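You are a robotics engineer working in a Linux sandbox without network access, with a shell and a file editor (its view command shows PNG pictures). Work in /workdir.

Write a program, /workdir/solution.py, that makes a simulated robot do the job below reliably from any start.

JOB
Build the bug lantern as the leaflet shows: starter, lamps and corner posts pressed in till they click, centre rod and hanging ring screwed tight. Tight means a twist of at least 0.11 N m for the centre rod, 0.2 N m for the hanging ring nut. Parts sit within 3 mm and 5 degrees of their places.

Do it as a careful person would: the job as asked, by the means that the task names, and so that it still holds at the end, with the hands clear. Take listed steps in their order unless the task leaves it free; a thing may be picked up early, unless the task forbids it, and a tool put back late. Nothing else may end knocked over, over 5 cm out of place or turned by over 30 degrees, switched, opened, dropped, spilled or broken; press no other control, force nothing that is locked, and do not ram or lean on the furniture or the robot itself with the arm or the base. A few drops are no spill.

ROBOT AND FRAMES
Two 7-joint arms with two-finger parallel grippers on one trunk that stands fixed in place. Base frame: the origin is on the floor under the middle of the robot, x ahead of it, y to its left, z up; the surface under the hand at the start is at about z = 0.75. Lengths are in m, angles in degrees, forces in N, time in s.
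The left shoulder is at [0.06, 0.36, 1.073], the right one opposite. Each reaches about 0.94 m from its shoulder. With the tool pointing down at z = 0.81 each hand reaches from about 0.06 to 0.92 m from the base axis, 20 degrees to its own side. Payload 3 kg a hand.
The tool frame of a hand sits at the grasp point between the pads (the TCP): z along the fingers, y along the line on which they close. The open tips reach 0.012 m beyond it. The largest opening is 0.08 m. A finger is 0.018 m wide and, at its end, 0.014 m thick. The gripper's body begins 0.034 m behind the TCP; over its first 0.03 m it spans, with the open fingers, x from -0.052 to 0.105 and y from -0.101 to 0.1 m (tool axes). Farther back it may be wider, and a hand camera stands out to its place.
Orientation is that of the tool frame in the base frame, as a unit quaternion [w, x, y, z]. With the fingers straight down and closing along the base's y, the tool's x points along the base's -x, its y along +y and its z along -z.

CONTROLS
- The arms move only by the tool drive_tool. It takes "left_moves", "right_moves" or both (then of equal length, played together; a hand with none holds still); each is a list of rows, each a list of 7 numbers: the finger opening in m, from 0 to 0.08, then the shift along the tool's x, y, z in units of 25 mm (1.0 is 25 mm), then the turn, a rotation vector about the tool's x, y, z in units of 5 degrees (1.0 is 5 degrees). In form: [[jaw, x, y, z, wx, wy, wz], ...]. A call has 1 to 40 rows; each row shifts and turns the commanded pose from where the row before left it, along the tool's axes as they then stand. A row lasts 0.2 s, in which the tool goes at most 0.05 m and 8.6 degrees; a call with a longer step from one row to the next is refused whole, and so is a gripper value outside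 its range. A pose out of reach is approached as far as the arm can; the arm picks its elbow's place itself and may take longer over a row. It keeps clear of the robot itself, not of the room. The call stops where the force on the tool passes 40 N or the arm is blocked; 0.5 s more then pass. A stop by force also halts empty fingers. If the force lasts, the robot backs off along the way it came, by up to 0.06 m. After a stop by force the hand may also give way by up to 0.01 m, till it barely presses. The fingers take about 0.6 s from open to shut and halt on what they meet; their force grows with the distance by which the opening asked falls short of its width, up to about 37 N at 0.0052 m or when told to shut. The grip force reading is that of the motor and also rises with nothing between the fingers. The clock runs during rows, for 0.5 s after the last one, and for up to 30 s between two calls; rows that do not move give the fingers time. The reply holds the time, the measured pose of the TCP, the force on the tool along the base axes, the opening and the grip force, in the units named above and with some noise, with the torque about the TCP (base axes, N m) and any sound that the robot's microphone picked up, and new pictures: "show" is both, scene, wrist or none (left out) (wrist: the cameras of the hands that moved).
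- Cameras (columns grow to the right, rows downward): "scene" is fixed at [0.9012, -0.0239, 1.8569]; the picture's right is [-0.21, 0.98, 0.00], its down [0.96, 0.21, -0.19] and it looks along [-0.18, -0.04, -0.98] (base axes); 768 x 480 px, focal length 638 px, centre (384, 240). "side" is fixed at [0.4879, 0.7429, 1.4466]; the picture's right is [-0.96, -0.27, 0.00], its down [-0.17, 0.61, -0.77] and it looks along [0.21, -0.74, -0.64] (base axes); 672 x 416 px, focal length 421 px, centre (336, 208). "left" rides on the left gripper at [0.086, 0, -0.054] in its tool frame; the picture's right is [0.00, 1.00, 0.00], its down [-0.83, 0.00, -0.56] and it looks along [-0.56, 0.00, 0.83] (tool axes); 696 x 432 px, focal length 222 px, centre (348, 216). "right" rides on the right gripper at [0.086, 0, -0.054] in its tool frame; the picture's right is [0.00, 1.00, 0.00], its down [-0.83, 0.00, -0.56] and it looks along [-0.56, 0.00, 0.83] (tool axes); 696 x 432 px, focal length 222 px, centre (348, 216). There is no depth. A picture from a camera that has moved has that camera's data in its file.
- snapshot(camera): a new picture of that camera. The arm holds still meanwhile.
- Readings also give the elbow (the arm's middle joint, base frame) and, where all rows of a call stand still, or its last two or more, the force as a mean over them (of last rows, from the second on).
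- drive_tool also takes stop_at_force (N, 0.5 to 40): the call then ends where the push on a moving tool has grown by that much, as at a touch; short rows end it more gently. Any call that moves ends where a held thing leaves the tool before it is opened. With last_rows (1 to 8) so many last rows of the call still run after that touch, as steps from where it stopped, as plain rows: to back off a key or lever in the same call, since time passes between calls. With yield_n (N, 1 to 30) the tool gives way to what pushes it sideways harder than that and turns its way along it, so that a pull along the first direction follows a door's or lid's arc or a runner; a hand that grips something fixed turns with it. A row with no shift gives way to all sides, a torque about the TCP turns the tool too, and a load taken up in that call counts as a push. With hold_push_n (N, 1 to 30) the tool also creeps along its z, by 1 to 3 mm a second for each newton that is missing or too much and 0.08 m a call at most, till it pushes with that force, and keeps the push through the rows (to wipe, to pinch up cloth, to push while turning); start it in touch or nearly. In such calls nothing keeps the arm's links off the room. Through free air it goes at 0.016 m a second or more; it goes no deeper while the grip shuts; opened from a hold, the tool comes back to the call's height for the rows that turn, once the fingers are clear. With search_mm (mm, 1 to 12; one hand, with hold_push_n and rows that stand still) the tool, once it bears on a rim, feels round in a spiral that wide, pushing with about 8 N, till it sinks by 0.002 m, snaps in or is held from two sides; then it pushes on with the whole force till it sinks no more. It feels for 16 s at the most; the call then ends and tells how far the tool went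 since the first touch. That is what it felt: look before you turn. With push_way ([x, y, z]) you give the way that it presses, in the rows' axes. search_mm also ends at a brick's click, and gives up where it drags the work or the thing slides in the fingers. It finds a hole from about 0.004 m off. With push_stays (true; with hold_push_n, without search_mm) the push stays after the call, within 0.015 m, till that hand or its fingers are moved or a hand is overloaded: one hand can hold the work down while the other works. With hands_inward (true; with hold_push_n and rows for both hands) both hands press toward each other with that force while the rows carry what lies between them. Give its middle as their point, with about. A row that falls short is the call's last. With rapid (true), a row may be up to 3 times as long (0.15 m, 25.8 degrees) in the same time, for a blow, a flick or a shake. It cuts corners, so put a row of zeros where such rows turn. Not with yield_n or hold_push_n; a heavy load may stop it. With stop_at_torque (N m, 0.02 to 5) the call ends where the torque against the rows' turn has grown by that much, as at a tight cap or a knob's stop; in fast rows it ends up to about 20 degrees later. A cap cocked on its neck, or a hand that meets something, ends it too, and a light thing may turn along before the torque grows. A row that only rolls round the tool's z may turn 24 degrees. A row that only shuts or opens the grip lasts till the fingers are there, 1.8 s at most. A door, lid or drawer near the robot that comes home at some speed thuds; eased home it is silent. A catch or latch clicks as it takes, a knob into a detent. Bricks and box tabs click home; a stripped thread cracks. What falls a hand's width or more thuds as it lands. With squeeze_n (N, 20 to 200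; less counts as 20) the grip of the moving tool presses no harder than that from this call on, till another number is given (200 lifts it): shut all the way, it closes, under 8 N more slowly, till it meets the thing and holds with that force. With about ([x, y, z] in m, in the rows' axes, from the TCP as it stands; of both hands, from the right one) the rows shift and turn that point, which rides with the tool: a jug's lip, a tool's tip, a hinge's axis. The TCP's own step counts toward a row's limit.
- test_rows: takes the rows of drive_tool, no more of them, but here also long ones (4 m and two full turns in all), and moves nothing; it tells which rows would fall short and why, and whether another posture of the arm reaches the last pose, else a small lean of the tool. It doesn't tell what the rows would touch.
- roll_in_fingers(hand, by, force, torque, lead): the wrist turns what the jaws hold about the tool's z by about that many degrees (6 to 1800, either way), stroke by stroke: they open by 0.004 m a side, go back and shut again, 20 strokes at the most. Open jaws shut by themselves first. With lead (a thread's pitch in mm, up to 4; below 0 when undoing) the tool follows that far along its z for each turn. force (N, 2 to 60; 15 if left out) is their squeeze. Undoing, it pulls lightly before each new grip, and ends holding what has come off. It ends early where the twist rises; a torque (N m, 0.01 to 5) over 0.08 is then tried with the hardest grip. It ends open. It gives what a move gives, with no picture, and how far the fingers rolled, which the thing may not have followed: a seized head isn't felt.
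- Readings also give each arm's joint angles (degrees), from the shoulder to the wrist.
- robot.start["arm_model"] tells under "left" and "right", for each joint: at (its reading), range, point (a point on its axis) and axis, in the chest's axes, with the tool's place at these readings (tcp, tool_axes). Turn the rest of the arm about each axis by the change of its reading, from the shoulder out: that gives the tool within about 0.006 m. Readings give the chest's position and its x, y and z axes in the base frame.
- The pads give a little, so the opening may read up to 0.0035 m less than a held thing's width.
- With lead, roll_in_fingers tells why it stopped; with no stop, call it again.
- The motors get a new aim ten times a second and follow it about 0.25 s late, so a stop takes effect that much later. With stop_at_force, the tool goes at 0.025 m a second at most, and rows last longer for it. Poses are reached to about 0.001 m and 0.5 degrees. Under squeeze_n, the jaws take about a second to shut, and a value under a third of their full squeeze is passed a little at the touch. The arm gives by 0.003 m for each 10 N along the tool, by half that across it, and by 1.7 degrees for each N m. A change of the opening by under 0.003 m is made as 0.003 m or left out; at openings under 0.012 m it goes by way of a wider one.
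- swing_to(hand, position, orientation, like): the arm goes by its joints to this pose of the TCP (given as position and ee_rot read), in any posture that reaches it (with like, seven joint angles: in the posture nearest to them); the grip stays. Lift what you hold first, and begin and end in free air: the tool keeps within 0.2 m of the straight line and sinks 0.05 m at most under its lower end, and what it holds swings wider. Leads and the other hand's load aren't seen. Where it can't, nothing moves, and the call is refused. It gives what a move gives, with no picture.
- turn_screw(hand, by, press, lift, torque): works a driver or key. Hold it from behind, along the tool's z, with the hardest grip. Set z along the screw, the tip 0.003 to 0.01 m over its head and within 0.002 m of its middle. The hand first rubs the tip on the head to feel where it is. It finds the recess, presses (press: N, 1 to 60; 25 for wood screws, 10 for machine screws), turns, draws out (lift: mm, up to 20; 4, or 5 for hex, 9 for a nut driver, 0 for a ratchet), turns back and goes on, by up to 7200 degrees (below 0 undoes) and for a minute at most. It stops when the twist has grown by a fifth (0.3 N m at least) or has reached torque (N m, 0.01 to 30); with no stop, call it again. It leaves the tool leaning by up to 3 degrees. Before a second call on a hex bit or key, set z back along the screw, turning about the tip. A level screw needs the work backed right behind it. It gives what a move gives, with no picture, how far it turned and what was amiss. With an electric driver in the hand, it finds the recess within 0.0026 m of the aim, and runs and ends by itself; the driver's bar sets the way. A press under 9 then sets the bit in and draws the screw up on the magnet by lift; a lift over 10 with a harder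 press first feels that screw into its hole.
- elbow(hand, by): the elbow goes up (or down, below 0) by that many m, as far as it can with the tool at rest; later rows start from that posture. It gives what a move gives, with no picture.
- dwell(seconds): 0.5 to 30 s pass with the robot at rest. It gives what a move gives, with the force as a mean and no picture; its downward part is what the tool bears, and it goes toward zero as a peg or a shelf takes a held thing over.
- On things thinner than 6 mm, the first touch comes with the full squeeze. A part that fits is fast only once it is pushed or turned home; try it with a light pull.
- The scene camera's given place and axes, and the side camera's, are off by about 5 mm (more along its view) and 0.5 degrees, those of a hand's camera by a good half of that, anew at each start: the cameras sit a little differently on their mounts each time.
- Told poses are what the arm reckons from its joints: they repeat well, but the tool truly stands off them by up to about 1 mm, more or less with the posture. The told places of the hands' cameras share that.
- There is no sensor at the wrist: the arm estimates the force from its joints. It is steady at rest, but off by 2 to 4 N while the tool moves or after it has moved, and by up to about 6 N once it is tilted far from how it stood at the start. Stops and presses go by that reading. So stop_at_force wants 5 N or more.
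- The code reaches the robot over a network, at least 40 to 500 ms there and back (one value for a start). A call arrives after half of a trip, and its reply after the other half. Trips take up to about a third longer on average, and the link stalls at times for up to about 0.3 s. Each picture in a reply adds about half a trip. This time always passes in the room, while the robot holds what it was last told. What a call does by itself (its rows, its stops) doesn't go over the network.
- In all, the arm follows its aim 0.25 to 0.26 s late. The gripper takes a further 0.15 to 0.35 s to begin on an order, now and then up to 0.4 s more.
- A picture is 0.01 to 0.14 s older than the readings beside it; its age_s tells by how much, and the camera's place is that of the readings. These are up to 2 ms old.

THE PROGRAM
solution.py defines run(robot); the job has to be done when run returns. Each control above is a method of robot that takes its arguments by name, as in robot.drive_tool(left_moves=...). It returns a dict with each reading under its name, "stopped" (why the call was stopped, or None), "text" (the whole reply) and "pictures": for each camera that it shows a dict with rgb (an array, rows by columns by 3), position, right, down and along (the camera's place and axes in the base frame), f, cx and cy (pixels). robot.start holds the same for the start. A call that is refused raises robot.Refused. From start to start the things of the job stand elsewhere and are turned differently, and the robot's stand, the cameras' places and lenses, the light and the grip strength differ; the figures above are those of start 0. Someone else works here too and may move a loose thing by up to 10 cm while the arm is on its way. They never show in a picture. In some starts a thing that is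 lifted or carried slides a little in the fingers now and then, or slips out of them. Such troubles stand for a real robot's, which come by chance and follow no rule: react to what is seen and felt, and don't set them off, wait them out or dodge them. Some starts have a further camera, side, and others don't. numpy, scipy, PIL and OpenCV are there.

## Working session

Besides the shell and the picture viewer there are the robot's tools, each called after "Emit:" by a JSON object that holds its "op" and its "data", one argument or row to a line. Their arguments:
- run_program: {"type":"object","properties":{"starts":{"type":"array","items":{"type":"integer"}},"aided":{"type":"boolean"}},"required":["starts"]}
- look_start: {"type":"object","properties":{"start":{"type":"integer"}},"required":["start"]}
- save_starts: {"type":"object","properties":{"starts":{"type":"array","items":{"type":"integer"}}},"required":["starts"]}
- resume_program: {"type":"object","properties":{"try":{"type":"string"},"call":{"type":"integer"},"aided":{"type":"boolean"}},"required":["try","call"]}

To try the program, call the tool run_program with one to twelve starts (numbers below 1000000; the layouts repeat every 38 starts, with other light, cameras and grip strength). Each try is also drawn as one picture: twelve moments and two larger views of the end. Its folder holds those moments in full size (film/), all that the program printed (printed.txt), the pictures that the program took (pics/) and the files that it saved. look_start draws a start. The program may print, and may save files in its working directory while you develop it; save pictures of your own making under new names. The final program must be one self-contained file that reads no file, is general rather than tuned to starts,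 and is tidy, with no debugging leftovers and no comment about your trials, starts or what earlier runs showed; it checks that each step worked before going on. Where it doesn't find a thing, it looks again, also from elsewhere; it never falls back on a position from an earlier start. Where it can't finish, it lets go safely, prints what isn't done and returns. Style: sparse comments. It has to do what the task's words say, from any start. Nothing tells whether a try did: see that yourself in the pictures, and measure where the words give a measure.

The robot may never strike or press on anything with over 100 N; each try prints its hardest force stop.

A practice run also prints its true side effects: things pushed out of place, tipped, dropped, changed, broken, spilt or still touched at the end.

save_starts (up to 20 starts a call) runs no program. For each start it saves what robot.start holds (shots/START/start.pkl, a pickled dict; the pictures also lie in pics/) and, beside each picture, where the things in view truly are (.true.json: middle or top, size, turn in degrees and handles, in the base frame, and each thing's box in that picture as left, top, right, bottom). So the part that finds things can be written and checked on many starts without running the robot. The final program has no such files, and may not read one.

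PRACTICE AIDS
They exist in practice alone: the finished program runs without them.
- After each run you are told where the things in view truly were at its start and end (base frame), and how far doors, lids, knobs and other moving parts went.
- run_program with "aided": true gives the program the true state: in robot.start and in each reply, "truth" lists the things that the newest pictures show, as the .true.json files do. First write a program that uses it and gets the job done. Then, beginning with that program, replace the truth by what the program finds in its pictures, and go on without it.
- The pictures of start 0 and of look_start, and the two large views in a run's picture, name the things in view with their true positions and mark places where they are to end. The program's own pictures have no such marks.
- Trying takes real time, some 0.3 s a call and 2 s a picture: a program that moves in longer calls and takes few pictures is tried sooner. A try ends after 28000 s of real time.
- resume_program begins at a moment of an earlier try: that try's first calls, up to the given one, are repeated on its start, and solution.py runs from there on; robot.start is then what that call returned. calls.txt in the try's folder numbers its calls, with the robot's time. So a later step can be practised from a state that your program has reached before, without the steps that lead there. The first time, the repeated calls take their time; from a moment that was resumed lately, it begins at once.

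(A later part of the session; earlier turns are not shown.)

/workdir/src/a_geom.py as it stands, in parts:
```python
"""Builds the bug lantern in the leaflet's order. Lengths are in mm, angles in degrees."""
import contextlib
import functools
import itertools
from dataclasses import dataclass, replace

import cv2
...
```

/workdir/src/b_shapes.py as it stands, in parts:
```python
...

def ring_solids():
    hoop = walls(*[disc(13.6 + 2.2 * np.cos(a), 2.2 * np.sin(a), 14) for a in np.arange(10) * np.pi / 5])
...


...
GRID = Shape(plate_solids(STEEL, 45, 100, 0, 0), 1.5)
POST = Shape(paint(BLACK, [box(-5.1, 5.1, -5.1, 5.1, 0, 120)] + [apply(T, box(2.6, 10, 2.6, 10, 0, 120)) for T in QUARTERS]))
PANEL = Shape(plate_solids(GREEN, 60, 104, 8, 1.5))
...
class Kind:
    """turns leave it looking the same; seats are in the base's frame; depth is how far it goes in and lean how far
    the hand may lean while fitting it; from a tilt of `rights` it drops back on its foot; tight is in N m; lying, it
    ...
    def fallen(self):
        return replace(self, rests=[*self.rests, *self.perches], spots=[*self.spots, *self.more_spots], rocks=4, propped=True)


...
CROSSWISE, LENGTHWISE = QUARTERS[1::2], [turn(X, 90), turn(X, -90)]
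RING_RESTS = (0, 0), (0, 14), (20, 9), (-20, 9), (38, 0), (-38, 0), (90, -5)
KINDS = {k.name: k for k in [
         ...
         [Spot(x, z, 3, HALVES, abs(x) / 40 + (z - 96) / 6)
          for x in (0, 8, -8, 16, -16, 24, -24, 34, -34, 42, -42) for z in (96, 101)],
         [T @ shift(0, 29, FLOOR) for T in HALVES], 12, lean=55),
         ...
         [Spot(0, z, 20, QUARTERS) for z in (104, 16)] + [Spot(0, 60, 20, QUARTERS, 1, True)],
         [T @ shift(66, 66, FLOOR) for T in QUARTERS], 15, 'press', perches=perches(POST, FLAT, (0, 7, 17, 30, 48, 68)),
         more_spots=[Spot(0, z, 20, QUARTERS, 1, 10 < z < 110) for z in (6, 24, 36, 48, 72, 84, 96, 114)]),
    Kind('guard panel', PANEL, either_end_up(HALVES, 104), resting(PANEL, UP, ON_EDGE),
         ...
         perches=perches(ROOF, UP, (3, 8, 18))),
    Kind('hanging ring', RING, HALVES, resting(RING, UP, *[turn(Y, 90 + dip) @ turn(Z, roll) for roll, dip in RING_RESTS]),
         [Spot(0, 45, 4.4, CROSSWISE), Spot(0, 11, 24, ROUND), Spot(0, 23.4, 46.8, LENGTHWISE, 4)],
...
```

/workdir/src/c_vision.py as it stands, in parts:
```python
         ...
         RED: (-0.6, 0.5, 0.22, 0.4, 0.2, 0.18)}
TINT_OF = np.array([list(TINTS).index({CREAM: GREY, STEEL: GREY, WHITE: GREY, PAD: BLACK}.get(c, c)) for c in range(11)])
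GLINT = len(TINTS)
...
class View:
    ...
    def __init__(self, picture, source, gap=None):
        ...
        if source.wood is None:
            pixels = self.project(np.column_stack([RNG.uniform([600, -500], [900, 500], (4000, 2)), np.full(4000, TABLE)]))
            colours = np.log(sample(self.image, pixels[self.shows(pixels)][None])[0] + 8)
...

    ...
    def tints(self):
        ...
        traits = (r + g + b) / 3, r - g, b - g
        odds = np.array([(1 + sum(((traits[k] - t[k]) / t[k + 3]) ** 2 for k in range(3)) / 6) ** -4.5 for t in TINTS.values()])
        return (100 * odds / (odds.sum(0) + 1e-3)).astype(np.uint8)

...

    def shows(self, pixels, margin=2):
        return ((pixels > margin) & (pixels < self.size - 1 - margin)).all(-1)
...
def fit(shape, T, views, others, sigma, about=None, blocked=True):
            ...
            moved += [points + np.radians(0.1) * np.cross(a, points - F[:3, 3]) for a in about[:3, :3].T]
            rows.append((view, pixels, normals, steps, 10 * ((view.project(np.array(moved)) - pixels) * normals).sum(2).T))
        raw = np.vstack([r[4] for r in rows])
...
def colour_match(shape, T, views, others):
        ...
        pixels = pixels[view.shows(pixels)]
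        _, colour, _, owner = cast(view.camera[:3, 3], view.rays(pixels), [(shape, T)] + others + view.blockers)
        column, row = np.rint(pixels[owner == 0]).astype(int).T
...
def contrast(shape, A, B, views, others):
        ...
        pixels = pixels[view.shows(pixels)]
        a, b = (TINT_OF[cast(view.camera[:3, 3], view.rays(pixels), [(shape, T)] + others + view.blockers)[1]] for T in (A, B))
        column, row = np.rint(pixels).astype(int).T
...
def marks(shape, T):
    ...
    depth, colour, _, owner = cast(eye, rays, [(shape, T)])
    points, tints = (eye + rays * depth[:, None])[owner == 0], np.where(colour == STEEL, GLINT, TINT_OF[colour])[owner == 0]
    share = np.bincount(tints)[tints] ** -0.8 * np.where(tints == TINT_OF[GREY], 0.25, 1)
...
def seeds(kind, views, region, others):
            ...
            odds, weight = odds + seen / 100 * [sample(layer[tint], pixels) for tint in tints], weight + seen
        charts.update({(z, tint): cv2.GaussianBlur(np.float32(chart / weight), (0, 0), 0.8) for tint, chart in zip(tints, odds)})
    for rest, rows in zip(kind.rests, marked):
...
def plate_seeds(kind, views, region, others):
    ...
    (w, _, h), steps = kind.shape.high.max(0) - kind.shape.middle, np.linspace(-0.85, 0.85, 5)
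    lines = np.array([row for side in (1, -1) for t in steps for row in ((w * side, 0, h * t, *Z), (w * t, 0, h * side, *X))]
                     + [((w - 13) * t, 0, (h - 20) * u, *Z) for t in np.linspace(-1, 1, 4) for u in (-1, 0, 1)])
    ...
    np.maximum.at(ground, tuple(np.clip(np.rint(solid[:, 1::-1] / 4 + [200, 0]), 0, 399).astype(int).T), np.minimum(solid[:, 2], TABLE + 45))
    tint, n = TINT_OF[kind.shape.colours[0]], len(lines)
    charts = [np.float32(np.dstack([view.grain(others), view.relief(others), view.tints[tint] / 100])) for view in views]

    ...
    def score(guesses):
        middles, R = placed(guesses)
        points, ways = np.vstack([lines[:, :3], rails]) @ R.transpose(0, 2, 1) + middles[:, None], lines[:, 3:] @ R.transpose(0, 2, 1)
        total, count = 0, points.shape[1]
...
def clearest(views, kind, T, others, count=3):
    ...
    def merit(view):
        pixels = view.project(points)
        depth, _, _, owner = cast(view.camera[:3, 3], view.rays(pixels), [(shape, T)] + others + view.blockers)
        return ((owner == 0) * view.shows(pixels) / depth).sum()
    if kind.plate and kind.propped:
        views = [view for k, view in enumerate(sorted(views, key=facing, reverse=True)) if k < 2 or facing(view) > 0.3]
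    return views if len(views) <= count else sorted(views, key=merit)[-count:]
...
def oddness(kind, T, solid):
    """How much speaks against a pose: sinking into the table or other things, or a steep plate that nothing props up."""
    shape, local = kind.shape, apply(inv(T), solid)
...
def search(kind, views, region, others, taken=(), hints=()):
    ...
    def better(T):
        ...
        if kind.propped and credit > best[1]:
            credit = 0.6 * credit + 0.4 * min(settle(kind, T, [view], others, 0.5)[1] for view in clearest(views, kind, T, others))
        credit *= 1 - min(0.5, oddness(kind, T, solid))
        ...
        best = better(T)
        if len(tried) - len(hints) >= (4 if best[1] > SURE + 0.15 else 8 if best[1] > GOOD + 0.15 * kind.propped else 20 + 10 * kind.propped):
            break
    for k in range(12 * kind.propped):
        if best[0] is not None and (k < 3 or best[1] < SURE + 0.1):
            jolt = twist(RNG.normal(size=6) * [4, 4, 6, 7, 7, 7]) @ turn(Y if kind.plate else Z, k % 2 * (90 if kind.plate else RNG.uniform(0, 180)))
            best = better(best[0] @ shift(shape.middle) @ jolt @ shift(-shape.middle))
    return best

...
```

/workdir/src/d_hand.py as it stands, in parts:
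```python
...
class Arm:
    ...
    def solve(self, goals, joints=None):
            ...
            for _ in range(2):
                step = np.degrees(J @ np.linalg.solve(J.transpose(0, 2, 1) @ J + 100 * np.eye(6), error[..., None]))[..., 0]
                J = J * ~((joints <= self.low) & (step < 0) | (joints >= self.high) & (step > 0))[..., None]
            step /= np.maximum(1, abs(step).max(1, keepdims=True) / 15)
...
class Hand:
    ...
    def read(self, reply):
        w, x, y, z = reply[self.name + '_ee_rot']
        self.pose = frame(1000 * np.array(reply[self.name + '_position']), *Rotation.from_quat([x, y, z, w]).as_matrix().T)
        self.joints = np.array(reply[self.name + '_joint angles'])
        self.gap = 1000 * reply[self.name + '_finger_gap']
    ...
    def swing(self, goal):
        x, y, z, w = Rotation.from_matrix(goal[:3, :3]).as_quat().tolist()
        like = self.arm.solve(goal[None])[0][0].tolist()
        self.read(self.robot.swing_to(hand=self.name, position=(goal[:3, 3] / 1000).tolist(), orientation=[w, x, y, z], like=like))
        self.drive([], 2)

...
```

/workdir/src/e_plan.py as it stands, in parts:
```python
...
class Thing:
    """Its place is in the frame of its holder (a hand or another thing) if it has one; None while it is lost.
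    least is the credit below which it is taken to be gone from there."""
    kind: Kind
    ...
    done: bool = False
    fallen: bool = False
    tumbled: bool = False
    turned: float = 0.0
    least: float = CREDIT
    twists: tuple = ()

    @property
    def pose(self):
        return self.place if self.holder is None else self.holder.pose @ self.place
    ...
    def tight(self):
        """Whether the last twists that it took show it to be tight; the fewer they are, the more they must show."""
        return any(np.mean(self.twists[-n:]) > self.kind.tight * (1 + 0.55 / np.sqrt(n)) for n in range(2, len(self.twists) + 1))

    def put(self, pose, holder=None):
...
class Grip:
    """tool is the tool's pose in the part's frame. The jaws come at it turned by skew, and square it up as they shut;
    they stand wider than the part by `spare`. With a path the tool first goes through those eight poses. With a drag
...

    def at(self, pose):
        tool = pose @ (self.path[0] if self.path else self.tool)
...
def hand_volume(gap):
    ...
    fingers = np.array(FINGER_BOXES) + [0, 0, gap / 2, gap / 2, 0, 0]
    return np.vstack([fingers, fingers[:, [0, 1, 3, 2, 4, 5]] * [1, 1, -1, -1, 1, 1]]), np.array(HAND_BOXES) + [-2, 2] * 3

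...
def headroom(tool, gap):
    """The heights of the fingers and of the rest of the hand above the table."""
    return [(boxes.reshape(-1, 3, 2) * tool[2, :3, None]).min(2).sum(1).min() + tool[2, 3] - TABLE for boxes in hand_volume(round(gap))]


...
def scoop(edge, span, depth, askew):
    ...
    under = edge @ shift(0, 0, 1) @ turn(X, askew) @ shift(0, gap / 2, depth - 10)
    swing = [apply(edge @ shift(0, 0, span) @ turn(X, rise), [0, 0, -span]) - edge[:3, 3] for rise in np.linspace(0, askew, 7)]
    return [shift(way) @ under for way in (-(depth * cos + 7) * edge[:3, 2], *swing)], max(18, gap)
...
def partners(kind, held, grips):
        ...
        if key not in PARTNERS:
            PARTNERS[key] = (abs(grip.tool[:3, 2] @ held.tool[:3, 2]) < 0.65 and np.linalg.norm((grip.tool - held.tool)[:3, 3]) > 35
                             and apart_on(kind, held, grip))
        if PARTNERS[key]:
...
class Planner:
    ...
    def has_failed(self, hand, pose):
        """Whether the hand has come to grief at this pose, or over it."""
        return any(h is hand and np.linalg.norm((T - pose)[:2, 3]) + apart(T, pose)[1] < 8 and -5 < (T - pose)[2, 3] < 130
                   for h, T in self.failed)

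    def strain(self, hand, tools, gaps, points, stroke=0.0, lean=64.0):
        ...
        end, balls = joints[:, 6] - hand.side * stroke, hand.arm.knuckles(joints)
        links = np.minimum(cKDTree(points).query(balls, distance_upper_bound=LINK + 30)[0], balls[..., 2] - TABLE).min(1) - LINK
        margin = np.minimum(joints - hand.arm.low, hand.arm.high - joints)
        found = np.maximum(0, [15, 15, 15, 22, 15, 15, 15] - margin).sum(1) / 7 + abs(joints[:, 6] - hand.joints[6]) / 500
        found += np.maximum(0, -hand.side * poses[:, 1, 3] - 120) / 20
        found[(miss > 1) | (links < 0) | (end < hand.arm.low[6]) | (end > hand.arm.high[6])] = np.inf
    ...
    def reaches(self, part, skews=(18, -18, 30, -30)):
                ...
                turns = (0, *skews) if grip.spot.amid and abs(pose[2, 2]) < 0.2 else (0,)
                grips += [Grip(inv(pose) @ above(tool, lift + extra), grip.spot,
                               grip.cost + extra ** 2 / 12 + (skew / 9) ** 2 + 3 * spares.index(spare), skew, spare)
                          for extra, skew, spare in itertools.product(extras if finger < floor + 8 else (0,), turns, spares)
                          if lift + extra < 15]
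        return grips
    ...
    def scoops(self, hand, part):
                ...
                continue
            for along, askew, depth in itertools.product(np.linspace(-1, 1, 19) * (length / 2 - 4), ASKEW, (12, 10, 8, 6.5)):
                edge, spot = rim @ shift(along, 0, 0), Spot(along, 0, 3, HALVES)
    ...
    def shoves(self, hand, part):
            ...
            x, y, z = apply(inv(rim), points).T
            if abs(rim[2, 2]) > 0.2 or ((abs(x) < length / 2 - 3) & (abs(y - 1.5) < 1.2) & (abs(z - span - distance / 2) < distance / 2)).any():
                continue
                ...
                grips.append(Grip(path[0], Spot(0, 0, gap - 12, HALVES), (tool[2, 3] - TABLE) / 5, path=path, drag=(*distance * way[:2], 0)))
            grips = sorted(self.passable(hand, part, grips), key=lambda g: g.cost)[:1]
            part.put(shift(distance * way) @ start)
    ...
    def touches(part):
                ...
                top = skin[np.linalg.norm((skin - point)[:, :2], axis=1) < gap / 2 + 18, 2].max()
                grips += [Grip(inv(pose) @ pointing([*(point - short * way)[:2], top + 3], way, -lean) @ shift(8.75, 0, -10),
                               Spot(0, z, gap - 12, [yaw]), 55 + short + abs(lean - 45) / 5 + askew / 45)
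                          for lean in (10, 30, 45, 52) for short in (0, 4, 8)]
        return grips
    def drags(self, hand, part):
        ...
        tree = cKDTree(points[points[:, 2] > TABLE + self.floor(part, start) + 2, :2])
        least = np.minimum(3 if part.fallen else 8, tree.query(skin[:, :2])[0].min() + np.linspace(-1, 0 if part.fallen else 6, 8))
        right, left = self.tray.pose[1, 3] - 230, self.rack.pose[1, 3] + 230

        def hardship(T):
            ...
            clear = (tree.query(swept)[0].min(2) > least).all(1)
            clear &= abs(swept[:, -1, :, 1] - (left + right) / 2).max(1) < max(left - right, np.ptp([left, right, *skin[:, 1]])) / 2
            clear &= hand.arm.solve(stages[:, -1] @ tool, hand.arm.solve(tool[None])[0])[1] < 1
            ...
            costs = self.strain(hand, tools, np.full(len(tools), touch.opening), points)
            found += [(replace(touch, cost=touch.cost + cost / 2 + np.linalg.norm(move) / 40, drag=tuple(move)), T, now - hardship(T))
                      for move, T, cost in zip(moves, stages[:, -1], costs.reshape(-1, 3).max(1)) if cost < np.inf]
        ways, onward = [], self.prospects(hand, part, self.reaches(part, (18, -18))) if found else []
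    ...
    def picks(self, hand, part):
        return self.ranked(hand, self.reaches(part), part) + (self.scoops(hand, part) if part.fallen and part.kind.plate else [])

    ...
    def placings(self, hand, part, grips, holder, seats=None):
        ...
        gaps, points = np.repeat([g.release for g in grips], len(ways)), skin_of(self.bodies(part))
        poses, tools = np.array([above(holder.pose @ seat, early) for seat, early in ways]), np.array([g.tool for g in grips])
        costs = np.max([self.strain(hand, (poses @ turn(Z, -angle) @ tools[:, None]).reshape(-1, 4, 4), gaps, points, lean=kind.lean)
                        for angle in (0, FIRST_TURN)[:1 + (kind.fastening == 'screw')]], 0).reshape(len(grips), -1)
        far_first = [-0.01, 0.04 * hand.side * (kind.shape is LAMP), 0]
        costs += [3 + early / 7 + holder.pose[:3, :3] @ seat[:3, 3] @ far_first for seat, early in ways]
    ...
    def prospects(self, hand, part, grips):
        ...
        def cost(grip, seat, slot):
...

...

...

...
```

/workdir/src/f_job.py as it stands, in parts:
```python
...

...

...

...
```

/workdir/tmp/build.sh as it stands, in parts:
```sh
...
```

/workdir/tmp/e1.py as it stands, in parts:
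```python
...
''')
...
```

```bash
cd /workdir; cp -r src tmp/src_024; cd src; cat > /workdir/tmp/e130.py <<'EOF'
exec(open('/workdir/tmp/ed.py').read())
edit('a_geom.py')
sub('''"""Builds the bug lantern in the leaflet's order. Lengths are in mm, angles in degrees."""''',
'''"""Builds the bug lantern in the leaflet's order.

The kit is modelled as convex solids, whose poses are fitted to the pictures of the hands' cameras. Each part is taken,
measured in the fingers, lined up over its seat and made fast. A step that fails raises Setback and is planned anew.
Lengths are in mm, angles in degrees, and poses are 4 x 4 matrices.
"""''')
edit('b_shapes.py')
sub('''POST = Shape(paint(BLACK, [box(-5.1, 5.1, -5.1, 5.1, 0, 120)] + [apply(T, box(2.6, 10, 2.6, 10, 0, 120)) for T in QUARTERS]))''',
'''POST = Shape(post_solids())''')
sub('''def ring_solids():''','''def post_solids():
    ribs = [apply(T, box(2.6, 10, 2.6, 10, 0, 120)) for T in QUARTERS]
    return paint(BLACK, [box(-5.1, 5.1, -5.1, 5.1, 0, 120)] + ribs)


def ring_solids():''')
between('''    """turns leave it looking''','''    @property
    def plate''','''    """What is known of a kind of thing beforehand."""
    name: str
    shape: Shape
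    turns: list  # that leave it looking the same
    rests: list  # in which it may be found on the table
    spots: list = ()
    seats: list = ()  # in the base's frame
    depth: float = 0.0  # how far it goes in
    fastening: str = 'loose'
    lean: float = 40.0  # of the hand that fits it, at most
    rights: float = 0.0  # the tilt from which it drops back on its foot
    tight: float = 0.0  # N m
    rocks: float = 0.1  # how far it may be tilted from a rest
    quality: float = 0.6  # the share of its edges that a clear picture shows
    swivel: float = 180.0  # how far it may be turned on the table
    perches: list = ()  # further rests after a fall
    more_spots: list = ()  # further spots after a fall
    propped: bool = False

''')
sub('''        return replace(self, rests=[*self.rests, *self.perches], spots=[*self.spots, *self.more_spots], rocks=4, propped=True)''',
'''        rests, spots = [*self.rests, *self.perches], [*self.spots, *self.more_spots]
        return replace(self, rests=rests, spots=spots, rocks=4, propped=True)''')
sub('''RING_RESTS = (0, 0), (0, 14), (20, 9), (-20, 9), (38, 0), (-38, 0), (90, -5)''',
'''RING_LYING = [turn(Y, 90 + dip) @ turn(Z, roll)
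              for roll, dip in ((0, 0), (0, 14), (20, 9), (-20, 9), (38, 0), (-38, 0), (90, -5))]''')
sub('''resting(RING, UP, *[turn(Y, 90 + dip) @ turn(Z, roll) for roll, dip in RING_RESTS]),''','''resting(RING, UP, *RING_LYING),''')
sub('''for z in (96, 101)],''','''for z in (96, 101)] + [Spot(0, 106, 3, HALVES, 30)],''')
sub('''         [T @ shift(66, 66, FLOOR) for T in QUARTERS], 15, 'press', perches=perches(POST, FLAT, (0, 7, 17, 30, 48, 68)),''',
'''         [T @ shift(66, 66, FLOOR) for T in QUARTERS], 15, 'press',
         perches=perches(POST, FLAT, (0, 7, 17, 30, 48, 68)),''')

edit('c_vision.py')
sub('''TINT_OF = np.array([list(TINTS).index({CREAM: GREY, STEEL: GREY, WHITE: GREY, PAD: BLACK}.get(c, c)) for c in range(11)])''',
'''LOOKS_LIKE = {CREAM: GREY, STEEL: GREY, WHITE: GREY, PAD: BLACK}
TINT_OF = np.array([list(TINTS).index(LOOKS_LIKE.get(c, c)) for c in range(len(COLOURS))])''')
sub('''            pixels = self.project(np.column_stack([RNG.uniform([600, -500], [900, 500], (4000, 2)), np.full(4000, TABLE)]))''',
'''            pixels = self.project(np.c_[RNG.uniform([600, -500], [900, 500], (4000, 2)), np.full(4000, TABLE)])''')
sub('''        odds = np.array([(1 + sum(((traits[k] - t[k]) / t[k + 3]) ** 2 for k in range(3)) / 6) ** -4.5 for t in TINTS.values()])''',
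'''        misfits = (sum(((traits[k] - t[k]) / t[k + 3]) ** 2 for k in range(3)) for t in TINTS.values())
        odds = np.array([(1 + misfit / 6) ** -4.5 for misfit in misfits])''')
sub('''            rows.append((view, pixels, normals, steps, 10 * ((view.project(np.array(moved)) - pixels) * normals).sum(2).T))''',
'''            slopes = 10 * ((view.project(np.array(moved)) - pixels) * normals).sum(2).T
            rows.append((view, pixels, normals, steps, slopes))''')
sub('''        a, b = (TINT_OF[cast(view.camera[:3, 3], view.rays(pixels), [(shape, T)] + others + view.blockers)[1]] for T in (A, B))''',
'''        a, b = (TINT_OF[view.meets(pixels, [(shape, T)] + others)[1]] for T in (A, B))''')
sub('''        _, colour, _, owner = cast(view.camera[:3, 3], view.rays(pixels), [(shape, T)] + others + view.blockers)''',
'''        _, colour, _, owner = view.meets(pixels, [(shape, T)] + others)''')
sub('''        depth, _, _, owner = cast(view.camera[:3, 3], view.rays(pixels), [(shape, T)] + others + view.blockers)''',
'''        depth, _, _, owner = view.meets(pixels, [(shape, T)] + others)''')
sub('''    def shows(self, pixels, margin=2):''','''    def meets(self, pixels, bodies):
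        return cast(self.camera[:3, 3], self.rays(pixels), bodies + self.blockers)

    def shows(self, pixels, margin=2):''')
sub('''    points, tints = (eye + rays * depth[:, None])[owner == 0], np.where(colour == STEEL, GLINT, TINT_OF[colour])[owner == 0]''',
'''    points = (eye + rays * depth[:, None])[owner == 0]
    tints = np.where(colour == STEEL, GLINT, TINT_OF[colour])[owner == 0]''')
sub('''        charts.update({(z, tint): cv2.GaussianBlur(np.float32(chart / weight), (0, 0), 0.8) for tint, chart in zip(tints, odds)})''',
'''        for tint, chart in zip(tints, odds):
            charts[z, tint] = cv2.GaussianBlur(np.float32(chart / weight), (0, 0), 0.8)''')
between('''    lines = np.array([row for side''','''    tint, n =''','''    border = list(itertools.product((1, -1), steps))
    lines = np.array([row for side, t in border for row in ((w * side, 0, h * t, *Z), (w * t, 0, h * side, *X))]
                     + [((w - 13) * t, 0, (h - 20) * u, *Z) for t in np.linspace(-1, 1, 4) for u in (-1, 0, 1)])
    rails = np.array([p for side, t in border for p in (((w - 4) * side, 0, 0.7 * h * t), (w * t, 0, (h - 7) * side))])
    face = np.array(list(itertools.product(np.linspace(-w, w, 7), [0], np.linspace(-h, h, 9))))
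    solid, ground = skin_of(others), np.full((400, 400), TABLE, np.float32)
    cells = np.clip(np.rint(solid[:, 1::-1] / 4 + [200, 0]), 0, 399).astype(int)
    np.maximum.at(ground, tuple(cells.T), np.minimum(solid[:, 2], TABLE + 45))
''')
sub('''    charts = [np.float32(np.dstack([view.grain(others), view.relief(others), view.tints[tint] / 100])) for view in views]''',
'''    charts = [np.float32(np.dstack([v.grain(others), v.relief(others), v.tints[tint] / 100])) for v in views]''')
sub('''        points, ways = np.vstack([lines[:, :3], rails]) @ R.transpose(0, 2, 1) + middles[:, None], lines[:, 3:] @ R.transpose(0, 2, 1)''',
'''        points = np.vstack([lines[:, :3], rails]) @ R.transpose(0, 2, 1) + middles[:, None]
        ways = lines[:, 3:] @ R.transpose(0, 2, 1)''')
sub('''    """How much speaks against a pose: sinking into the table or other things, or a steep plate that nothing props up."""''',
'''    """How much speaks against a pose: sinking into the table or other things, or a steep plate without a prop."""''')
sub('''        views = [view for k, view in enumerate(sorted(views, key=facing, reverse=True)) if k < 2 or facing(view) > 0.3]''',
'''        views = [v for k, v in enumerate(sorted(views, key=facing, reverse=True)) if k < 2 or facing(v) > 0.3]''')
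sub('''            credit = 0.6 * credit + 0.4 * min(settle(kind, T, [view], others, 0.5)[1] for view in clearest(views, kind, T, others))''',
'''            worst = min(settle(kind, T, [view], others, 0.5)[1] for view in clearest(views, kind, T, others))
            credit = 0.6 * credit + 0.4 * worst''')
sub('''        if len(tried) - len(hints) >= (4 if best[1] > SURE + 0.15 else 8 if best[1] > GOOD + 0.15 * kind.propped else 20 + 10 * kind.propped):
''','''        enough = 4 if best[1] > SURE + 0.15 else 8 if best[1] > GOOD + 0.15 * kind.propped else 20 + 10 * kind.propped
        if len(tried) - len(hints) >= enough:
''')
sub('''            jolt = twist(RNG.normal(size=6) * [4, 4, 6, 7, 7, 7]) @ turn(Y if kind.plate else Z, k % 2 * (90 if kind.plate else RNG.uniform(0, 180)))
''','''            jolt = twist(RNG.normal(size=6) * [4, 4, 6, 7, 7, 7])
            jolt = jolt @ (turn(Y, k % 2 * 90) if kind.plate else turn(Z, k % 2 * RNG.uniform(0, 180)))
''')

edit('d_hand.py')
sub('''                step = np.degrees(J @ np.linalg.solve(J.transpose(0, 2, 1) @ J + 100 * np.eye(6), error[..., None]))[..., 0]
''','''                pull = np.linalg.solve(J.transpose(0, 2, 1) @ J + 100 * np.eye(6), error[..., None])
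                step = np.degrees(J @ pull)[..., 0]
''')
sub('''        self.pose = frame(1000 * np.array(reply[self.name + '_position']), *Rotation.from_quat([x, y, z, w]).as_matrix().T)
''','''        axes = Rotation.from_quat([x, y, z, w]).as_matrix().T
        self.pose = frame(1000 * np.array(reply[self.name + '_position']), *axes)
''')
sub('''        like = self.arm.solve(goal[None])[0][0].tolist()
        self.read(self.robot.swing_to(hand=self.name, position=(goal[:3, 3] / 1000).tolist(), orientation=[w, x, y, z], like=like))
''','''        position, like = (goal[:3, 3] / 1000).tolist(), self.arm.solve(goal[None])[0][0].tolist()
        self.read(self.robot.swing_to(hand=self.name, position=position, orientation=[w, x, y, z], like=like))
''')

edit('e_plan.py')
sub('''    """Its place is in the frame of its holder (a hand or another thing) if it has one; None while it is lost.
    least is the credit below which it is taken to be gone from there."""''','''    """Its place is in the frame of its holder (a hand or another thing) if it has one; None while it is lost."""''')
sub('''    fallen: bool = False
    tumbled: bool = False
    turned: float = 0.0
    least: float = CREDIT
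    twists: tuple = ()
''','''    fallen: bool = False  # it may lie any way, also on other things
    tumbled: bool = False  # its ends may have been swapped
    turned: float = 0.0
    least: float = CREDIT  # the credit below which it is taken to be gone
    twists: tuple = ()
''')
sub('''        return any(np.mean(self.twists[-n:]) > self.kind.tight * (1 + 0.55 / np.sqrt(n)) for n in range(2, len(self.twists) + 1))''',
'''        return any(np.mean(self.twists[-n:]) > self.kind.tight * (1 + 0.55 / np.sqrt(n))
                   for n in range(2, len(self.twists) + 1))''')
between('''    """tool is the tool's pose''','''    def at(self''','''    tool: np.ndarray  # in the part's frame
    spot: Spot
    cost: float
    skew: float = 0.0  # the jaws come at the part turned by this, and square it up as they shut
    spare: float = 12.0  # how much wider than the part they stand
    path: tuple = ()  # eight poses that the tool goes through first
    drag: tuple = None  # x, y and angle by which the fingertips only slide the part along

''')
sub('''    return np.vstack([fingers, fingers[:, [0, 1, 3, 2, 4, 5]] * [1, 1, -1, -1, 1, 1]]), np.array(HAND_BOXES) + [-2, 2] * 3''',
'''    mirrored = fingers[:, [0, 1, 3, 2, 4, 5]] * [1, 1, -1, -1, 1, 1]
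    return np.vstack([fingers, mirrored]), np.array(HAND_BOXES) + [-2, 2] * 3''')
sub('''    return [(boxes.reshape(-1, 3, 2) * tool[2, :3, None]).min(2).sum(1).min() + tool[2, 3] - TABLE for boxes in hand_volume(round(gap))]''',
'''    return [(boxes.reshape(-1, 3, 2) * tool[2, :3, None]).min(2).sum(1).min() + tool[2, 3] - TABLE
            for boxes in hand_volume(round(gap))]''')
sub('''    swing = [apply(edge @ shift(0, 0, span) @ turn(X, rise), [0, 0, -span]) - edge[:3, 3] for rise in np.linspace(0, askew, 7)]''',
'''    hinge = edge @ shift(0, 0, span)
    swing = [apply(hinge @ turn(X, rise), [0, 0, -span]) - edge[:3, 3] for rise in np.linspace(0, askew, 7)]''')
sub('''            PARTNERS[key] = (abs(grip.tool[:3, 2] @ held.tool[:3, 2]) < 0.65 and np.linalg.norm((grip.tool - held.tool)[:3, 3]) > 35
                             and apart_on(kind, held, grip))''','''            PARTNERS[key] = (abs(grip.tool[:3, 2] @ held.tool[:3, 2]) < 0.65
                             and np.linalg.norm((grip.tool - held.tool)[:3, 3]) > 35 and apart_on(kind, held, grip))''')
sub('''        return any(h is hand and np.linalg.norm((T - pose)[:2, 3]) + apart(T, pose)[1] < 8 and -5 < (T - pose)[2, 3] < 130
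                   for h, T in self.failed)''','''        return any(np.linalg.norm((T - pose)[:2, 3]) + apart(T, pose)[1] < 8 and -5 < (T - pose)[2, 3] < 130
                   for h, T in self.failed if h is hand)''')
sub('''        links = np.minimum(cKDTree(points).query(balls, distance_upper_bound=LINK + 30)[0], balls[..., 2] - TABLE).min(1) - LINK
''','''        nearness = cKDTree(points).query(balls, distance_upper_bound=LINK + 30)[0]
        links = np.minimum(nearness, balls[..., 2] - TABLE).min(1) - LINK
''')
sub('''        found = np.maximum(0, [15, 15, 15, 22, 15, 15, 15] - margin).sum(1) / 7 + abs(joints[:, 6] - hand.joints[6]) / 500
        found += np.maximum(0, -hand.side * poses[:, 1, 3] - 120) / 20''','''        found = np.maximum(0, [15, 15, 15, 22, 15, 15, 15] - margin).sum(1) / 7
        found += abs(joints[:, 6] - hand.joints[6]) / 500 + np.maximum(0, -hand.side * poses[:, 1, 3] - 120) / 20''')
sub('''                grips += [Grip(inv(pose) @ above(tool, lift + extra), grip.spot,
                               grip.cost + extra ** 2 / 12 + (skew / 9) ** 2 + 3 * spares.index(spare), skew, spare)
                          for extra, skew, spare in itertools.product(extras if finger < floor + 8 else (0,), turns, spares)
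                          if lift + extra < 15]''','''                variants = itertools.product(extras if finger < floor + 8 else (0,), turns, spares)
                grips += [Grip(inv(pose) @ above(tool, lift + extra), grip.spot,
                               grip.cost + extra ** 2 / 12 + (skew / 9) ** 2 + 3 * spares.index(spare), skew, spare)
                          for extra, skew, spare in variants if lift + extra < 15]''')
sub('''            for along, askew, depth in itertools.product(np.linspace(-1, 1, 19) * (length / 2 - 4), ASKEW, (12, 10, 8, 6.5)):''',
'''            places = np.linspace(-1, 1, 19) * (length / 2 - 4)
            for along, askew, depth in itertools.product(places, ASKEW, (12, 10, 8, 6.5)):''')
between('''            if abs(rim[2, 2]) > 0.2 or (''','''            grips = sorted(self.passable''','''            ahead = (abs(x) < length / 2 - 3) & (abs(y - 1.5) < 1.2) & (z > span) & (z < span + distance)
            if abs(rim[2, 2]) > 0.2 or ahead.any():
                continue
            way, places, grips = np.r_[unit(rim[:2, 2]), 0], np.linspace(-0.3, 0.3, 9) * length, []
            for along, gap, aside, facing in itertools.product(places, (9, 14), (4, -4, 8, -8), (1, -1)):
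                tool = pointing(apply(rim, [along, 1.5, 0]) - 14 * way, facing * way, 0)
                tool = tool @ shift(0, aside + np.sign(aside) * gap / 2, -4)
                path = tuple(inv(start) @ shift(s * way) @ tool for s in np.linspace(0, distance + 5, 8))
                grips.append(Grip(path[0], Spot(0, 0, gap - 12, HALVES), (tool[2, 3] - TABLE) / 5,
                                  path=path, drag=(*distance * way[:2], 0)))
''')
sub('''                grips += [Grip(inv(pose) @ pointing([*(point - short * way)[:2], top + 3], way, -lean) @ shift(8.75, 0, -10),
                               Spot(0, z, gap - 12, [yaw]), 55 + short + abs(lean - 45) / 5 + askew / 45)
                          for lean in (10, 30, 45, 52) for short in (0, 4, 8)]''','''                for lean, short in itertools.product((10, 30, 45, 52), (0, 4, 8)):
                    tool = pointing([*(point - short * way)[:2], top + 3], way, -lean) @ shift(8.75, 0, -10)
                    cost = 55 + short + abs(lean - 45) / 5 + askew / 45
                    grips.append(Grip(inv(pose) @ tool, Spot(0, z, gap - 12, [yaw]), cost))''')
sub('''        least = np.minimum(3 if part.fallen else 8, tree.query(skin[:, :2])[0].min() + np.linspace(-1, 0 if part.fallen else 6, 8))
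        right, left = self.tray.pose[1, 3] - 230, self.rack.pose[1, 3] + 230
''','''        berth, growth = (3, 0) if part.fallen else (8, 6)
        least = np.minimum(berth, tree.query(skin[:, :2])[0].min() + np.linspace(-1, growth, 8))
        right, left = self.tray.pose[1, 3] - 230, self.rack.pose[1, 3] + 230
''')
sub('''            clear &= abs(swept[:, -1, :, 1] - (left + right) / 2).max(1) < max(left - right, np.ptp([left, right, *skin[:, 1]])) / 2''',
'''            clear &= abs(swept[:, -1, :, 1] - (left + right) / 2).max(1) < np.ptp([left, right, *skin[:, 1]]) / 2''')
sub('''            found += [(replace(touch, cost=touch.cost + cost / 2 + np.linalg.norm(move) / 40, drag=tuple(move)), T, now - hardship(T))
                      for move, T, cost in zip(moves, stages[:, -1], costs.reshape(-1, 3).max(1)) if cost < np.inf]''',
'''            costs = touch.cost + costs.reshape(-1, 3).max(1) / 2 + np.linalg.norm(moves, axis=1) / 40
            found += [(replace(touch, cost=cost, drag=tuple(move)), T, now - hardship(T))
                      for move, T, cost in zip(moves, stages[:, -1], costs) if cost < np.inf]''')
sub('''        return self.ranked(hand, self.reaches(part), part) + (self.scoops(hand, part) if part.fallen and part.kind.plate else [])''',
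'''        grips = self.ranked(hand, self.reaches(part), part)
        return grips + self.scoops(hand, part) if part.fallen and part.kind.plate else grips''')
between('''        poses, tools = np.array([above(holder.pose @ seat''','''        far_first =''','''        poses = np.array([above(holder.pose @ seat, early) for seat, early in ways])
        tools, angles = np.array([g.tool for g in grips]), (0, FIRST_TURN) if kind.fastening == 'screw' else (0,)
        stages = [(poses @ turn(Z, -angle) @ tools[:, None]).reshape(-1, 4, 4) for angle in angles]
        costs = np.max([self.strain(hand, T, gaps, points, lean=kind.lean) for T in stages], 0).reshape(len(grips), -1)
''')
sub('''        """The grips, costed by what follows: a seat, the other hand, a slot, standing the part up or just turning it."""''',
'''        """The grips, costed by what follows: a seat, the other hand, a slot, standing the part up or turning it."""''')
sub('''            return min(filter(None, ways), default=50 + angle_between(grip.at(part.pose)[:3, 2], -Z) / 5 + 50 * part.kind.plate)''',
'''            turning = 50 + angle_between(grip.at(part.pose)[:3, 2], -Z) / 5 + 50 * part.kind.plate
            return min(filter(None, ways), default=turning)''')
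sub('''        return [replace(g, cost=g.cost + cost(g, seat, slot)) for g, seat, slot in zip(grips, seats, slots) if seat or astray]''',
'''        return [replace(g, cost=g.cost + cost(g, seat, slot))
                for g, seat, slot in zip(grips, seats, slots) if seat or astray]''')
sub('''            ways += [(replace(grip, cost=seatable[grip]), shift(x, self.middle, TABLE + 330) @ turn(Z, yaw) @ inv(between))
                     for x in (580, 680) for yaw in (0, 25, -25)]''','''            venues = [shift(x, self.middle, TABLE + 330) @ turn(Z, yaw) for x in (580, 680) for yaw in (0, 25, -25)]
            ways += [(replace(grip, cost=seatable[grip]), venue @ inv(between)) for venue in venues]''')
sub('''        poses, tools, points = np.array([T for _, T in ways]), np.array([g.tool for g, _ in ways]), skin_of(self.bodies(part))
''','''        poses, tools = np.array([T for _, T in ways]), np.array([g.tool for g, _ in ways])
        points = skin_of(self.bodies(part))
''')
sub('''        up = max(((pose @ S)[:3, :3] @ rest[2, :3] for rest in thing.kind.rests for S in thing.kind.turns), key=lambda up: up[2])
''','''        ups = [(pose @ S)[:3, :3] @ rest[2, :3] for rest in thing.kind.rests for S in thing.kind.turns]
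        up = max(ups, key=lambda way: way[2])
''')
sub('''        """Poses like the given one, in every yaw, in which the hand can lay its part clear of everything, with costs."""''',
'''        """Poses like the given one, in any yaw, in which the hand can lay its part clear of all else, with costs."""''')
sub('''        sites = np.array(list(itertools.product(x + np.arange(shape.radius - 100, 200, 12), np.arange(right - 144, left + 145, 12), [TABLE])))
''','''        xs, ys = x + np.arange(shape.radius - 100, 200, 12), np.arange(right - 144, left + 145, 12)
        sites = np.array(list(itertools.product(xs, ys, [TABLE])))
''')
sub('''            merit = np.where((free > 9) & (far < 150), np.minimum(free, 45) - far / 5 + 6 * RNG.random(len(sites)), -np.inf)
''','''            merit = np.minimum(free, 45) - far / 5 + 6 * RNG.random(len(sites))
            merit[(free <= 9) | (far >= 150)] = -np.inf
''')
sub('''            costs = self.strain(hand, np.reshape(poses, (-1, 4, 4)) @ hand.grip.tool, np.full(len(poses), hand.grip.release), points)
''','''            tools = np.reshape(poses, (-1, 4, 4)) @ hand.grip.tool
            costs = self.strain(hand, tools, np.full(len(poses), hand.grip.release), points)
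''')
sub('''        grips = [Grip(shift(0, 0, spot.z) @ spin @ turn(Y, lean) @ turn(X, 180), spot, 0.0) for spin in spot.spins for lean in leans]
''','''        grips = [Grip(shift(0, 0, spot.z) @ spin @ turn(Y, lean) @ turn(X, 180), spot, 0.0)
                 for spin in spot.spins for lean in leans]
''')
sub('''            ways += [(hand, g) for g in self.ranked(hand, [replace(g, cost=c) for g, c in zip(grips, costs)], part, span)]
''','''            costed = [replace(g, cost=c) for g, c in zip(grips, costs)]
            ways += [(hand, g) for g in self.ranked(hand, costed, part, span)]
''')
sub('''        """How far the hand and its arm stay from the other one, as that stands or at the given pose and joint angles."""''',
'''        """How far the hand and its arm stay from the other one, as that stands or in the given pose and posture."""''')
sub('''        tree, load = cKDTree(points), apply(hand.part.place, hand.part.kind.shape.skin[::3]) if hand.part else np.zeros((1, 3))
''','''        tree = cKDTree(points)
        load = apply(hand.part.place, hand.part.kind.shape.skin[::3]) if hand.part else np.zeros((1, 3))
''')
sub('''            ends = [untwist(inv(P) @ T) * (miss < 2) for P, T, miss in ((poses[0], a, first[1]), (poses[-1], b, last[1]))]
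''','''            ends = untwist(inv(poses[0]) @ a) * (first[1] < 2), untwist(inv(poses[-1]) @ b) * (last[1] < 2)
''')

edit('f_job.py')
sub('''        """Both ends of some parts look the same. The top is the upper end, or else the one that toppled away."""
''','''        """Both ends of some parts look the same. The top is the upper end, or else the one that toppled away."""
''')
sub('''        return max((pose @ S for S in thing.kind.turns), key=lambda T: round(T[:3, 2] @ (was[:3, 2] + toppled / 100), 1))''',
'''        upward = was[:3, 2] + toppled / 100
        return max((pose @ S for S in thing.kind.turns), key=lambda T: round(T[:3, 2] @ upward, 1))''')
sub('''        homes = [(holder, seat) for holder in (self.base, self.rack, self.tray) if thing.fallen for seat in self.vacancies(kind, holder)]
''','''        holders = (self.base, self.rack, self.tray) if thing.fallen else ()
        homes = [(holder, seat) for holder in holders for seat in self.vacancies(kind, holder)]
''')
sub('''            if self.seek(thing, views, around(thing.pose), enough) or (thing not in self.parts and self.refit(thing, views) > enough):
                return True
''','''            if self.seek(thing, views, around(thing.pose), enough):
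                return True
            if thing not in self.parts and self.refit(thing, views) > enough:
                return True
''')
sub('''            return 0.5 / (abs(unit(offset) @ crosswise) + 0.2) + np.linalg.norm(offset) / 200 + 0.3 * (apart(stand, hand.pose)[0] > 25)
''','''            away = apart(stand, hand.pose)[0] > 25
            return 0.5 / (abs(unit(offset) @ crosswise) + 0.2) + np.linalg.norm(offset) / 200 + 0.3 * away
''')
sub('''        """Takes a fallen plate by an edge and swings it up. If it does not come to lie flat in the jaws, it is set back."""''',
'''        """Takes a fallen plate by an edge and swings it up. Unless it then lies flat in the jaws, it is set back."""''')
sub('''        ways = [(hand, g) for hand in self.hands if np.linalg.norm((goal - pose)[:2, 3]) > 20 for g in self.picks(hand, self.base)]
''','''        hands = self.hands if np.linalg.norm((goal - pose)[:2, 3]) > 20 else ()
        ways = [(hand, g) for hand in hands for g in self.picks(hand, self.base)]
''')
edit(None)
EOF
python3 /workdir/tmp/e130.py; cd ..; grep -n '' src/[a-f]_*.py | grep -v '# dev$' | awk -F: '{l=$0; sub(/^[^:]*:[^:]*:/,"",l); if (length(l)>120) print}'
```

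```text
src/f_job.py:61:        credit = max(settle(part.kind, part.pose, [view], self.bodies(part), *play)[1] for view in views for play in plays)
src/f_job.py:550:            part.place = above(part.kind.seats[0], -min(THREAD, PITCH * part.turned / 360)) @ turn(Z, yaw_of(part.place))
```

```bash
cd /workdir/src; cat > /workdir/tmp/e131.py <<'EOF'
exec(open('/workdir/tmp/ed.py').read())
edit('f_job.py')
sub('''        credit = max(settle(part.kind, part.pose, [view], self.bodies(part), *play)[1] for view in views for play in plays)
''','''        others = self.bodies(part)
        credit = max(settle(part.kind, part.pose, [view], others, *play)[1] for view in views for play in plays)
''')
sub('''            part.place = above(part.kind.seats[0], -min(THREAD, PITCH * part.turned / 360)) @ turn(Z, yaw_of(part.place))
''','''            sunk = min(THREAD, PITCH * part.turned / 360)
            part.place = above(part.kind.seats[0], -sunk) @ turn(Z, yaw_of(part.place))
''')
edit(None)
EOF
python3 /workdir/tmp/e131.py; cd ..; tmp/build.sh final; cat > tmp/lint.py <<'EOF'
import ast,collections,builtins,symtable
src=open('/workdir/solution.py').read(); T=ast.parse(src)
loads=collections.Counter(n.id for n in ast.walk(T) if isinstance(n,ast.Name) and isinstance(n.ctx,ast.Load))
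attrs=collections.Counter(n.attr for n in ast.walk(T) if isinstance(n,ast.Attribute) and isinstance(n.ctx,ast.Load))
top=set()
for n in T.body:
    if isinstance(n,(ast.FunctionDef,ast.ClassDef)): top.add(n.name)
    elif isinstance(n,(ast.Import,ast.ImportFrom)): top|={(a.asname or a.name) for a in n.names}
    elif isinstance(n,ast.Assign): top|={m.id for t in n.targets for m in ast.walk(t) if isinstance(m,ast.Name)}
print('unused top',[t for t in top if not loads[t]])
for c in T.body:
    if isinstance(c,ast.ClassDef):
        for m in c.body:
            nm=m.name if isinstance(m,ast.FunctionDef) else m.target.id if isinstance(m,ast.AnnAssign) else None
            if nm and not attrs[nm] and not nm.startswith('__'): print('unused member',c.name,nm)
print('attrs stored never read',{n.attr for n in ast.walk(T) if isinstance(n,ast.Attribute) and isinstance(n.ctx,ast.Store)}-set(attrs))
for f in ast.walk(T):
    if isinstance(f,ast.FunctionDef):
        st={n.id for n in ast.walk(f) if isinstance(n,ast.Name) and isinstance(n.ctx,ast.Store)}|{a.arg for a in f.args.args}
        ld={n.id for n in ast.walk(f) if isinstance(n,ast.Name) and isinstance(n.ctx,ast.Load)}
        u=st-ld-{'_','self'}
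        if u: print('unused local',f.name,u)
def walk(t):
    for s in t.get_symbols():
        if s.is_global() and s.get_name() not in top and not hasattr(builtins,s.get_name()): print('undefined',t.get_name(),s.get_name())
    for c in t.get_children(): walk(c)
walk(symtable.symtable(src,'s','exec'))
print(max(map(len,src.split('\n'))), src.count('\n'))
EOF
python3 tmp/lint.py; cd tmp; OMP_NUM_THREADS=1 python3 t120.py 24_28_grid0 24_30_grid0 24_22_grid0 24_18_grid1 24_18_panel2; grep -n "Hand\b\|def " mock.py | head -20
```

```text
2273 solution.py
unused top ['run']
attrs stored never read set()
unused local insert {'attempt'}
undefined top side
undefined top s
undefined top c
undefined top b
undefined top a
undefined top y
undefined top roll
undefined top dip
undefined top x
undefined top z
undefined top T
undefined top lying
undefined top k
120 2273
== 24_28_grid0 rack [759.2 279.5 749.9] base [709.7  -7.6 749.4]
   None foot [ -40.2 -108.7    5. ] top [-40.7 -71.9  98. ] x [-100.     0.1   -0.6] picks [0, 0]
   rack foot [-42. -76.   4.] top [-42. -76. 104.] x [100.  -0.  -0.] picks [16, 4]
   -> ('rack', 'left', np.float64(34.1), False, None, 0) 5
== 24_30_grid0 rack [710.4 380.5 750.1] base [654.3  96.7 749.7]
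   None foot [ -42.3 -114.5    5. ] top [-41.9 -72.4  95.7] x [-100.     0.     0.4] picks [0, 0]
   rack foot [-42. -76.   4.] top [-42. -76. 104.] x [100.  -0.   0.] picks [32, 0]
   -> ('rack', 'left', np.float64(34.0), False, None, 0) 4
== 24_22_grid0 rack [759.6 280.9 750.3] base [701.8  -3.  749.8]
   None foot [ -41.7 -127.1   17.6] top [ -32.5 -159.6  111.7] x [99.6  3.6 -8.5] picks [456, 100]
   rack foot [-42. -76.   4.] top [-42. -76. 104.] x [100.   0.  -0.] picks [634, 154]
   -> (None, 'left', np.float64(12.5), True, None, 9) 8
== 24_18_grid1 rack [704.9 349.4 749.6] base [654.   49.8 749.3]
   None foot [ -41.2 -110.2   28.3] top [ -54.6 -206.3    4.2] x [-99.1  13.    3.2] picks [0, 0]
   -> (None, 'left', np.float64(202.1), True, (np.float64(17.85958056131757), np.float64(-2.243965724595468), 0), 0) 13
== 24_18_panel2 rack [704.8 361.2 748.7] base [653.6  49.5 749.3]
   None foot [-33.  -30.1  21.9] top [ -29.7 -134.    21.8] x [99.9  3.2 -0.5] picks [26, 0]
   rack foot [-42.  28.   4.] top [-42.  28. 108.] x [100.   0.  -0.] picks [200, 0]
   -> ('rack', 'left', np.float64(4.2), False, None, 0) 2
7:    def __init__(s,n,render):
24:            H=s.H[h]=Hand(type('R',(),{'start':s.d}),h);H.arm.low,H.arm.high=np.array(s.d['arm_model'][h]['range']).T;H.arm.low[3]=30;H.cmd=H.pose;H.push=0;H.mount=MOUNT@twist(rng.normal(size=6)*[1.8,1.8,3,.2,.2,.2])
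26:    def truth(s): return [dict(name=TRUE_NAMES.get(t.kind.name,t.kind.name),centre=apply(t.pose,t.kind.shape.middle)/1000,yaw=round(yaw_of(t.pose),1),tilt=round(angle_between(t.pose[:3,2],Z),1)) for t in s.things]
27:    def picture(s,h):
38:    def reply(s,stopped=None,**k):
44:    def snapshot(s,camera): s.t+=.4;return dict(pictures={camera:s.picture(camera)},truth=s.truth())
45:    def test_rows(s,**k): return dict(text='')
46:    def dwell(s,**k): return s.reply()
47:    def roll_in_fingers(s,**k): return s.reply()
48:    def swing_to(s,hand,position,orientation,like):
50:    def warn(s,*a):
52:    def drive_tool(s,**k):
102:    def truest(kind,T,taken=()):
107:    def fit(shape,T,*a,**k):
```

```bash
cd /workdir; sed -i 's/for attempt in range(3):/for _ in range(3):/' src/f_job.py; sed -n 95,150p tmp/mock.py; df -h . | tail -1; ls runs | tail -15; ls runs/*/views.pkl | head -30
```

```text
            if min(headroom(H.pose,H.gap))<0: s.warn('table',h,0)
            r=room(skin_of(O.bodies())[::3],H.pose,H.gap,30)
            if r<5: s.warn('hands meet',h,round(s.t/10),round(r,1))
            if k.get('stop_at_force',40)<40 and H.push>2: H.cmd=H.pose;H.push=0;return s.reply('stopped: force')
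        return s.reply(**heard)
render=sys.argv[1]=='render'
if not render:
    def truest(kind,T,taken=()):
        c=[t.pose@S for t in M.things if t.kind.name==kind.name and not any(alike(kind,t.pose,S,10,180) for S in taken) for S in (kind.turns if T is not None else [UP])]
        return c[0] if T is None else min(c,key=lambda P:sum(apart(P,T)))
    search=lambda kind,views,region,others,taken=(),hints=():(truest(kind,None,taken),1.)
    settle=track=lambda kind,T,*a:(truest(kind,T),1.)
    def fit(shape,T,*a,**k):
        kind=[k for k in KINDS.values() if k.shape is shape][0];return truest(kind,T),.8,None
    calibrate=lambda *a:None
    joined=lambda b:b[0][0]
for n in sys.argv[1+render:]:
    LOG=open(f'/workdir/tmp/mock/{n}.txt','w');W0=time.time()
    ONLY=os.environ.get('ONLY');M=Mock(int(n),render);dev_run(M,ONLY and (lambda job,name:name.split()[-1] in ONLY),files=False);LOG.close()
    L=open(f'/workdir/tmp/mock/{n}.txt').read().splitlines()
    print(n,"lays",sum("LAY" in l for l in L),'skews',[l.split('skew')[1].split()[0] for l in L if 'PICK' in l and 'skew 0' not in l],'drags',sum('DRAGGED' in l for l in L),L[-1][:150] if L[-1] else L[-2][:150],flush=True)
    for l in L:
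        if "WARN" in l or "SETBACK" in l or "GAVE" in l: print('    ',l[:170])
/dev/vda        252G  3.1G   79G   4% /
021_start8
022_start8
023_start8
024_start16
024_start17
024_start18
024_start19
024_start20
024_start22
024_start24
024_start25
024_start26
024_start28
024_start30
024_start31
runs/007_start3/views.pkl
runs/007_start7/views.pkl
runs/009_start117/views.pkl
runs/009_start193/views.pkl
runs/009_start231/views.pkl
runs/009_start3/views.pkl
runs/009_start41/views.pkl
runs/009_start79/views.pkl
runs/010_start304/views.pkl
runs/010_start307/views.pkl
runs/010_start308/views.pkl
runs/010_start311/views.pkl
runs/010_start317/views.pkl
runs/010_start318/views.pkl
runs/010_start333/views.pkl
runs/010_start340/views.pkl
runs/012_start78/views.pkl
runs/013_start0/views.pkl
runs/013_start1/views.pkl
runs/013_start10/views.pkl
runs/013_start11/views.pkl
runs/013_start12/views.pkl
runs/013_start2/views.pkl
runs/013_start3/views.pkl
runs/013_start4/views.pkl
runs/013_start5/views.pkl
runs/013_start6/views.pkl
runs/013_start8/views.pkl
runs/013_start9/views.pkl
runs/015_start1011/views.pkl
```

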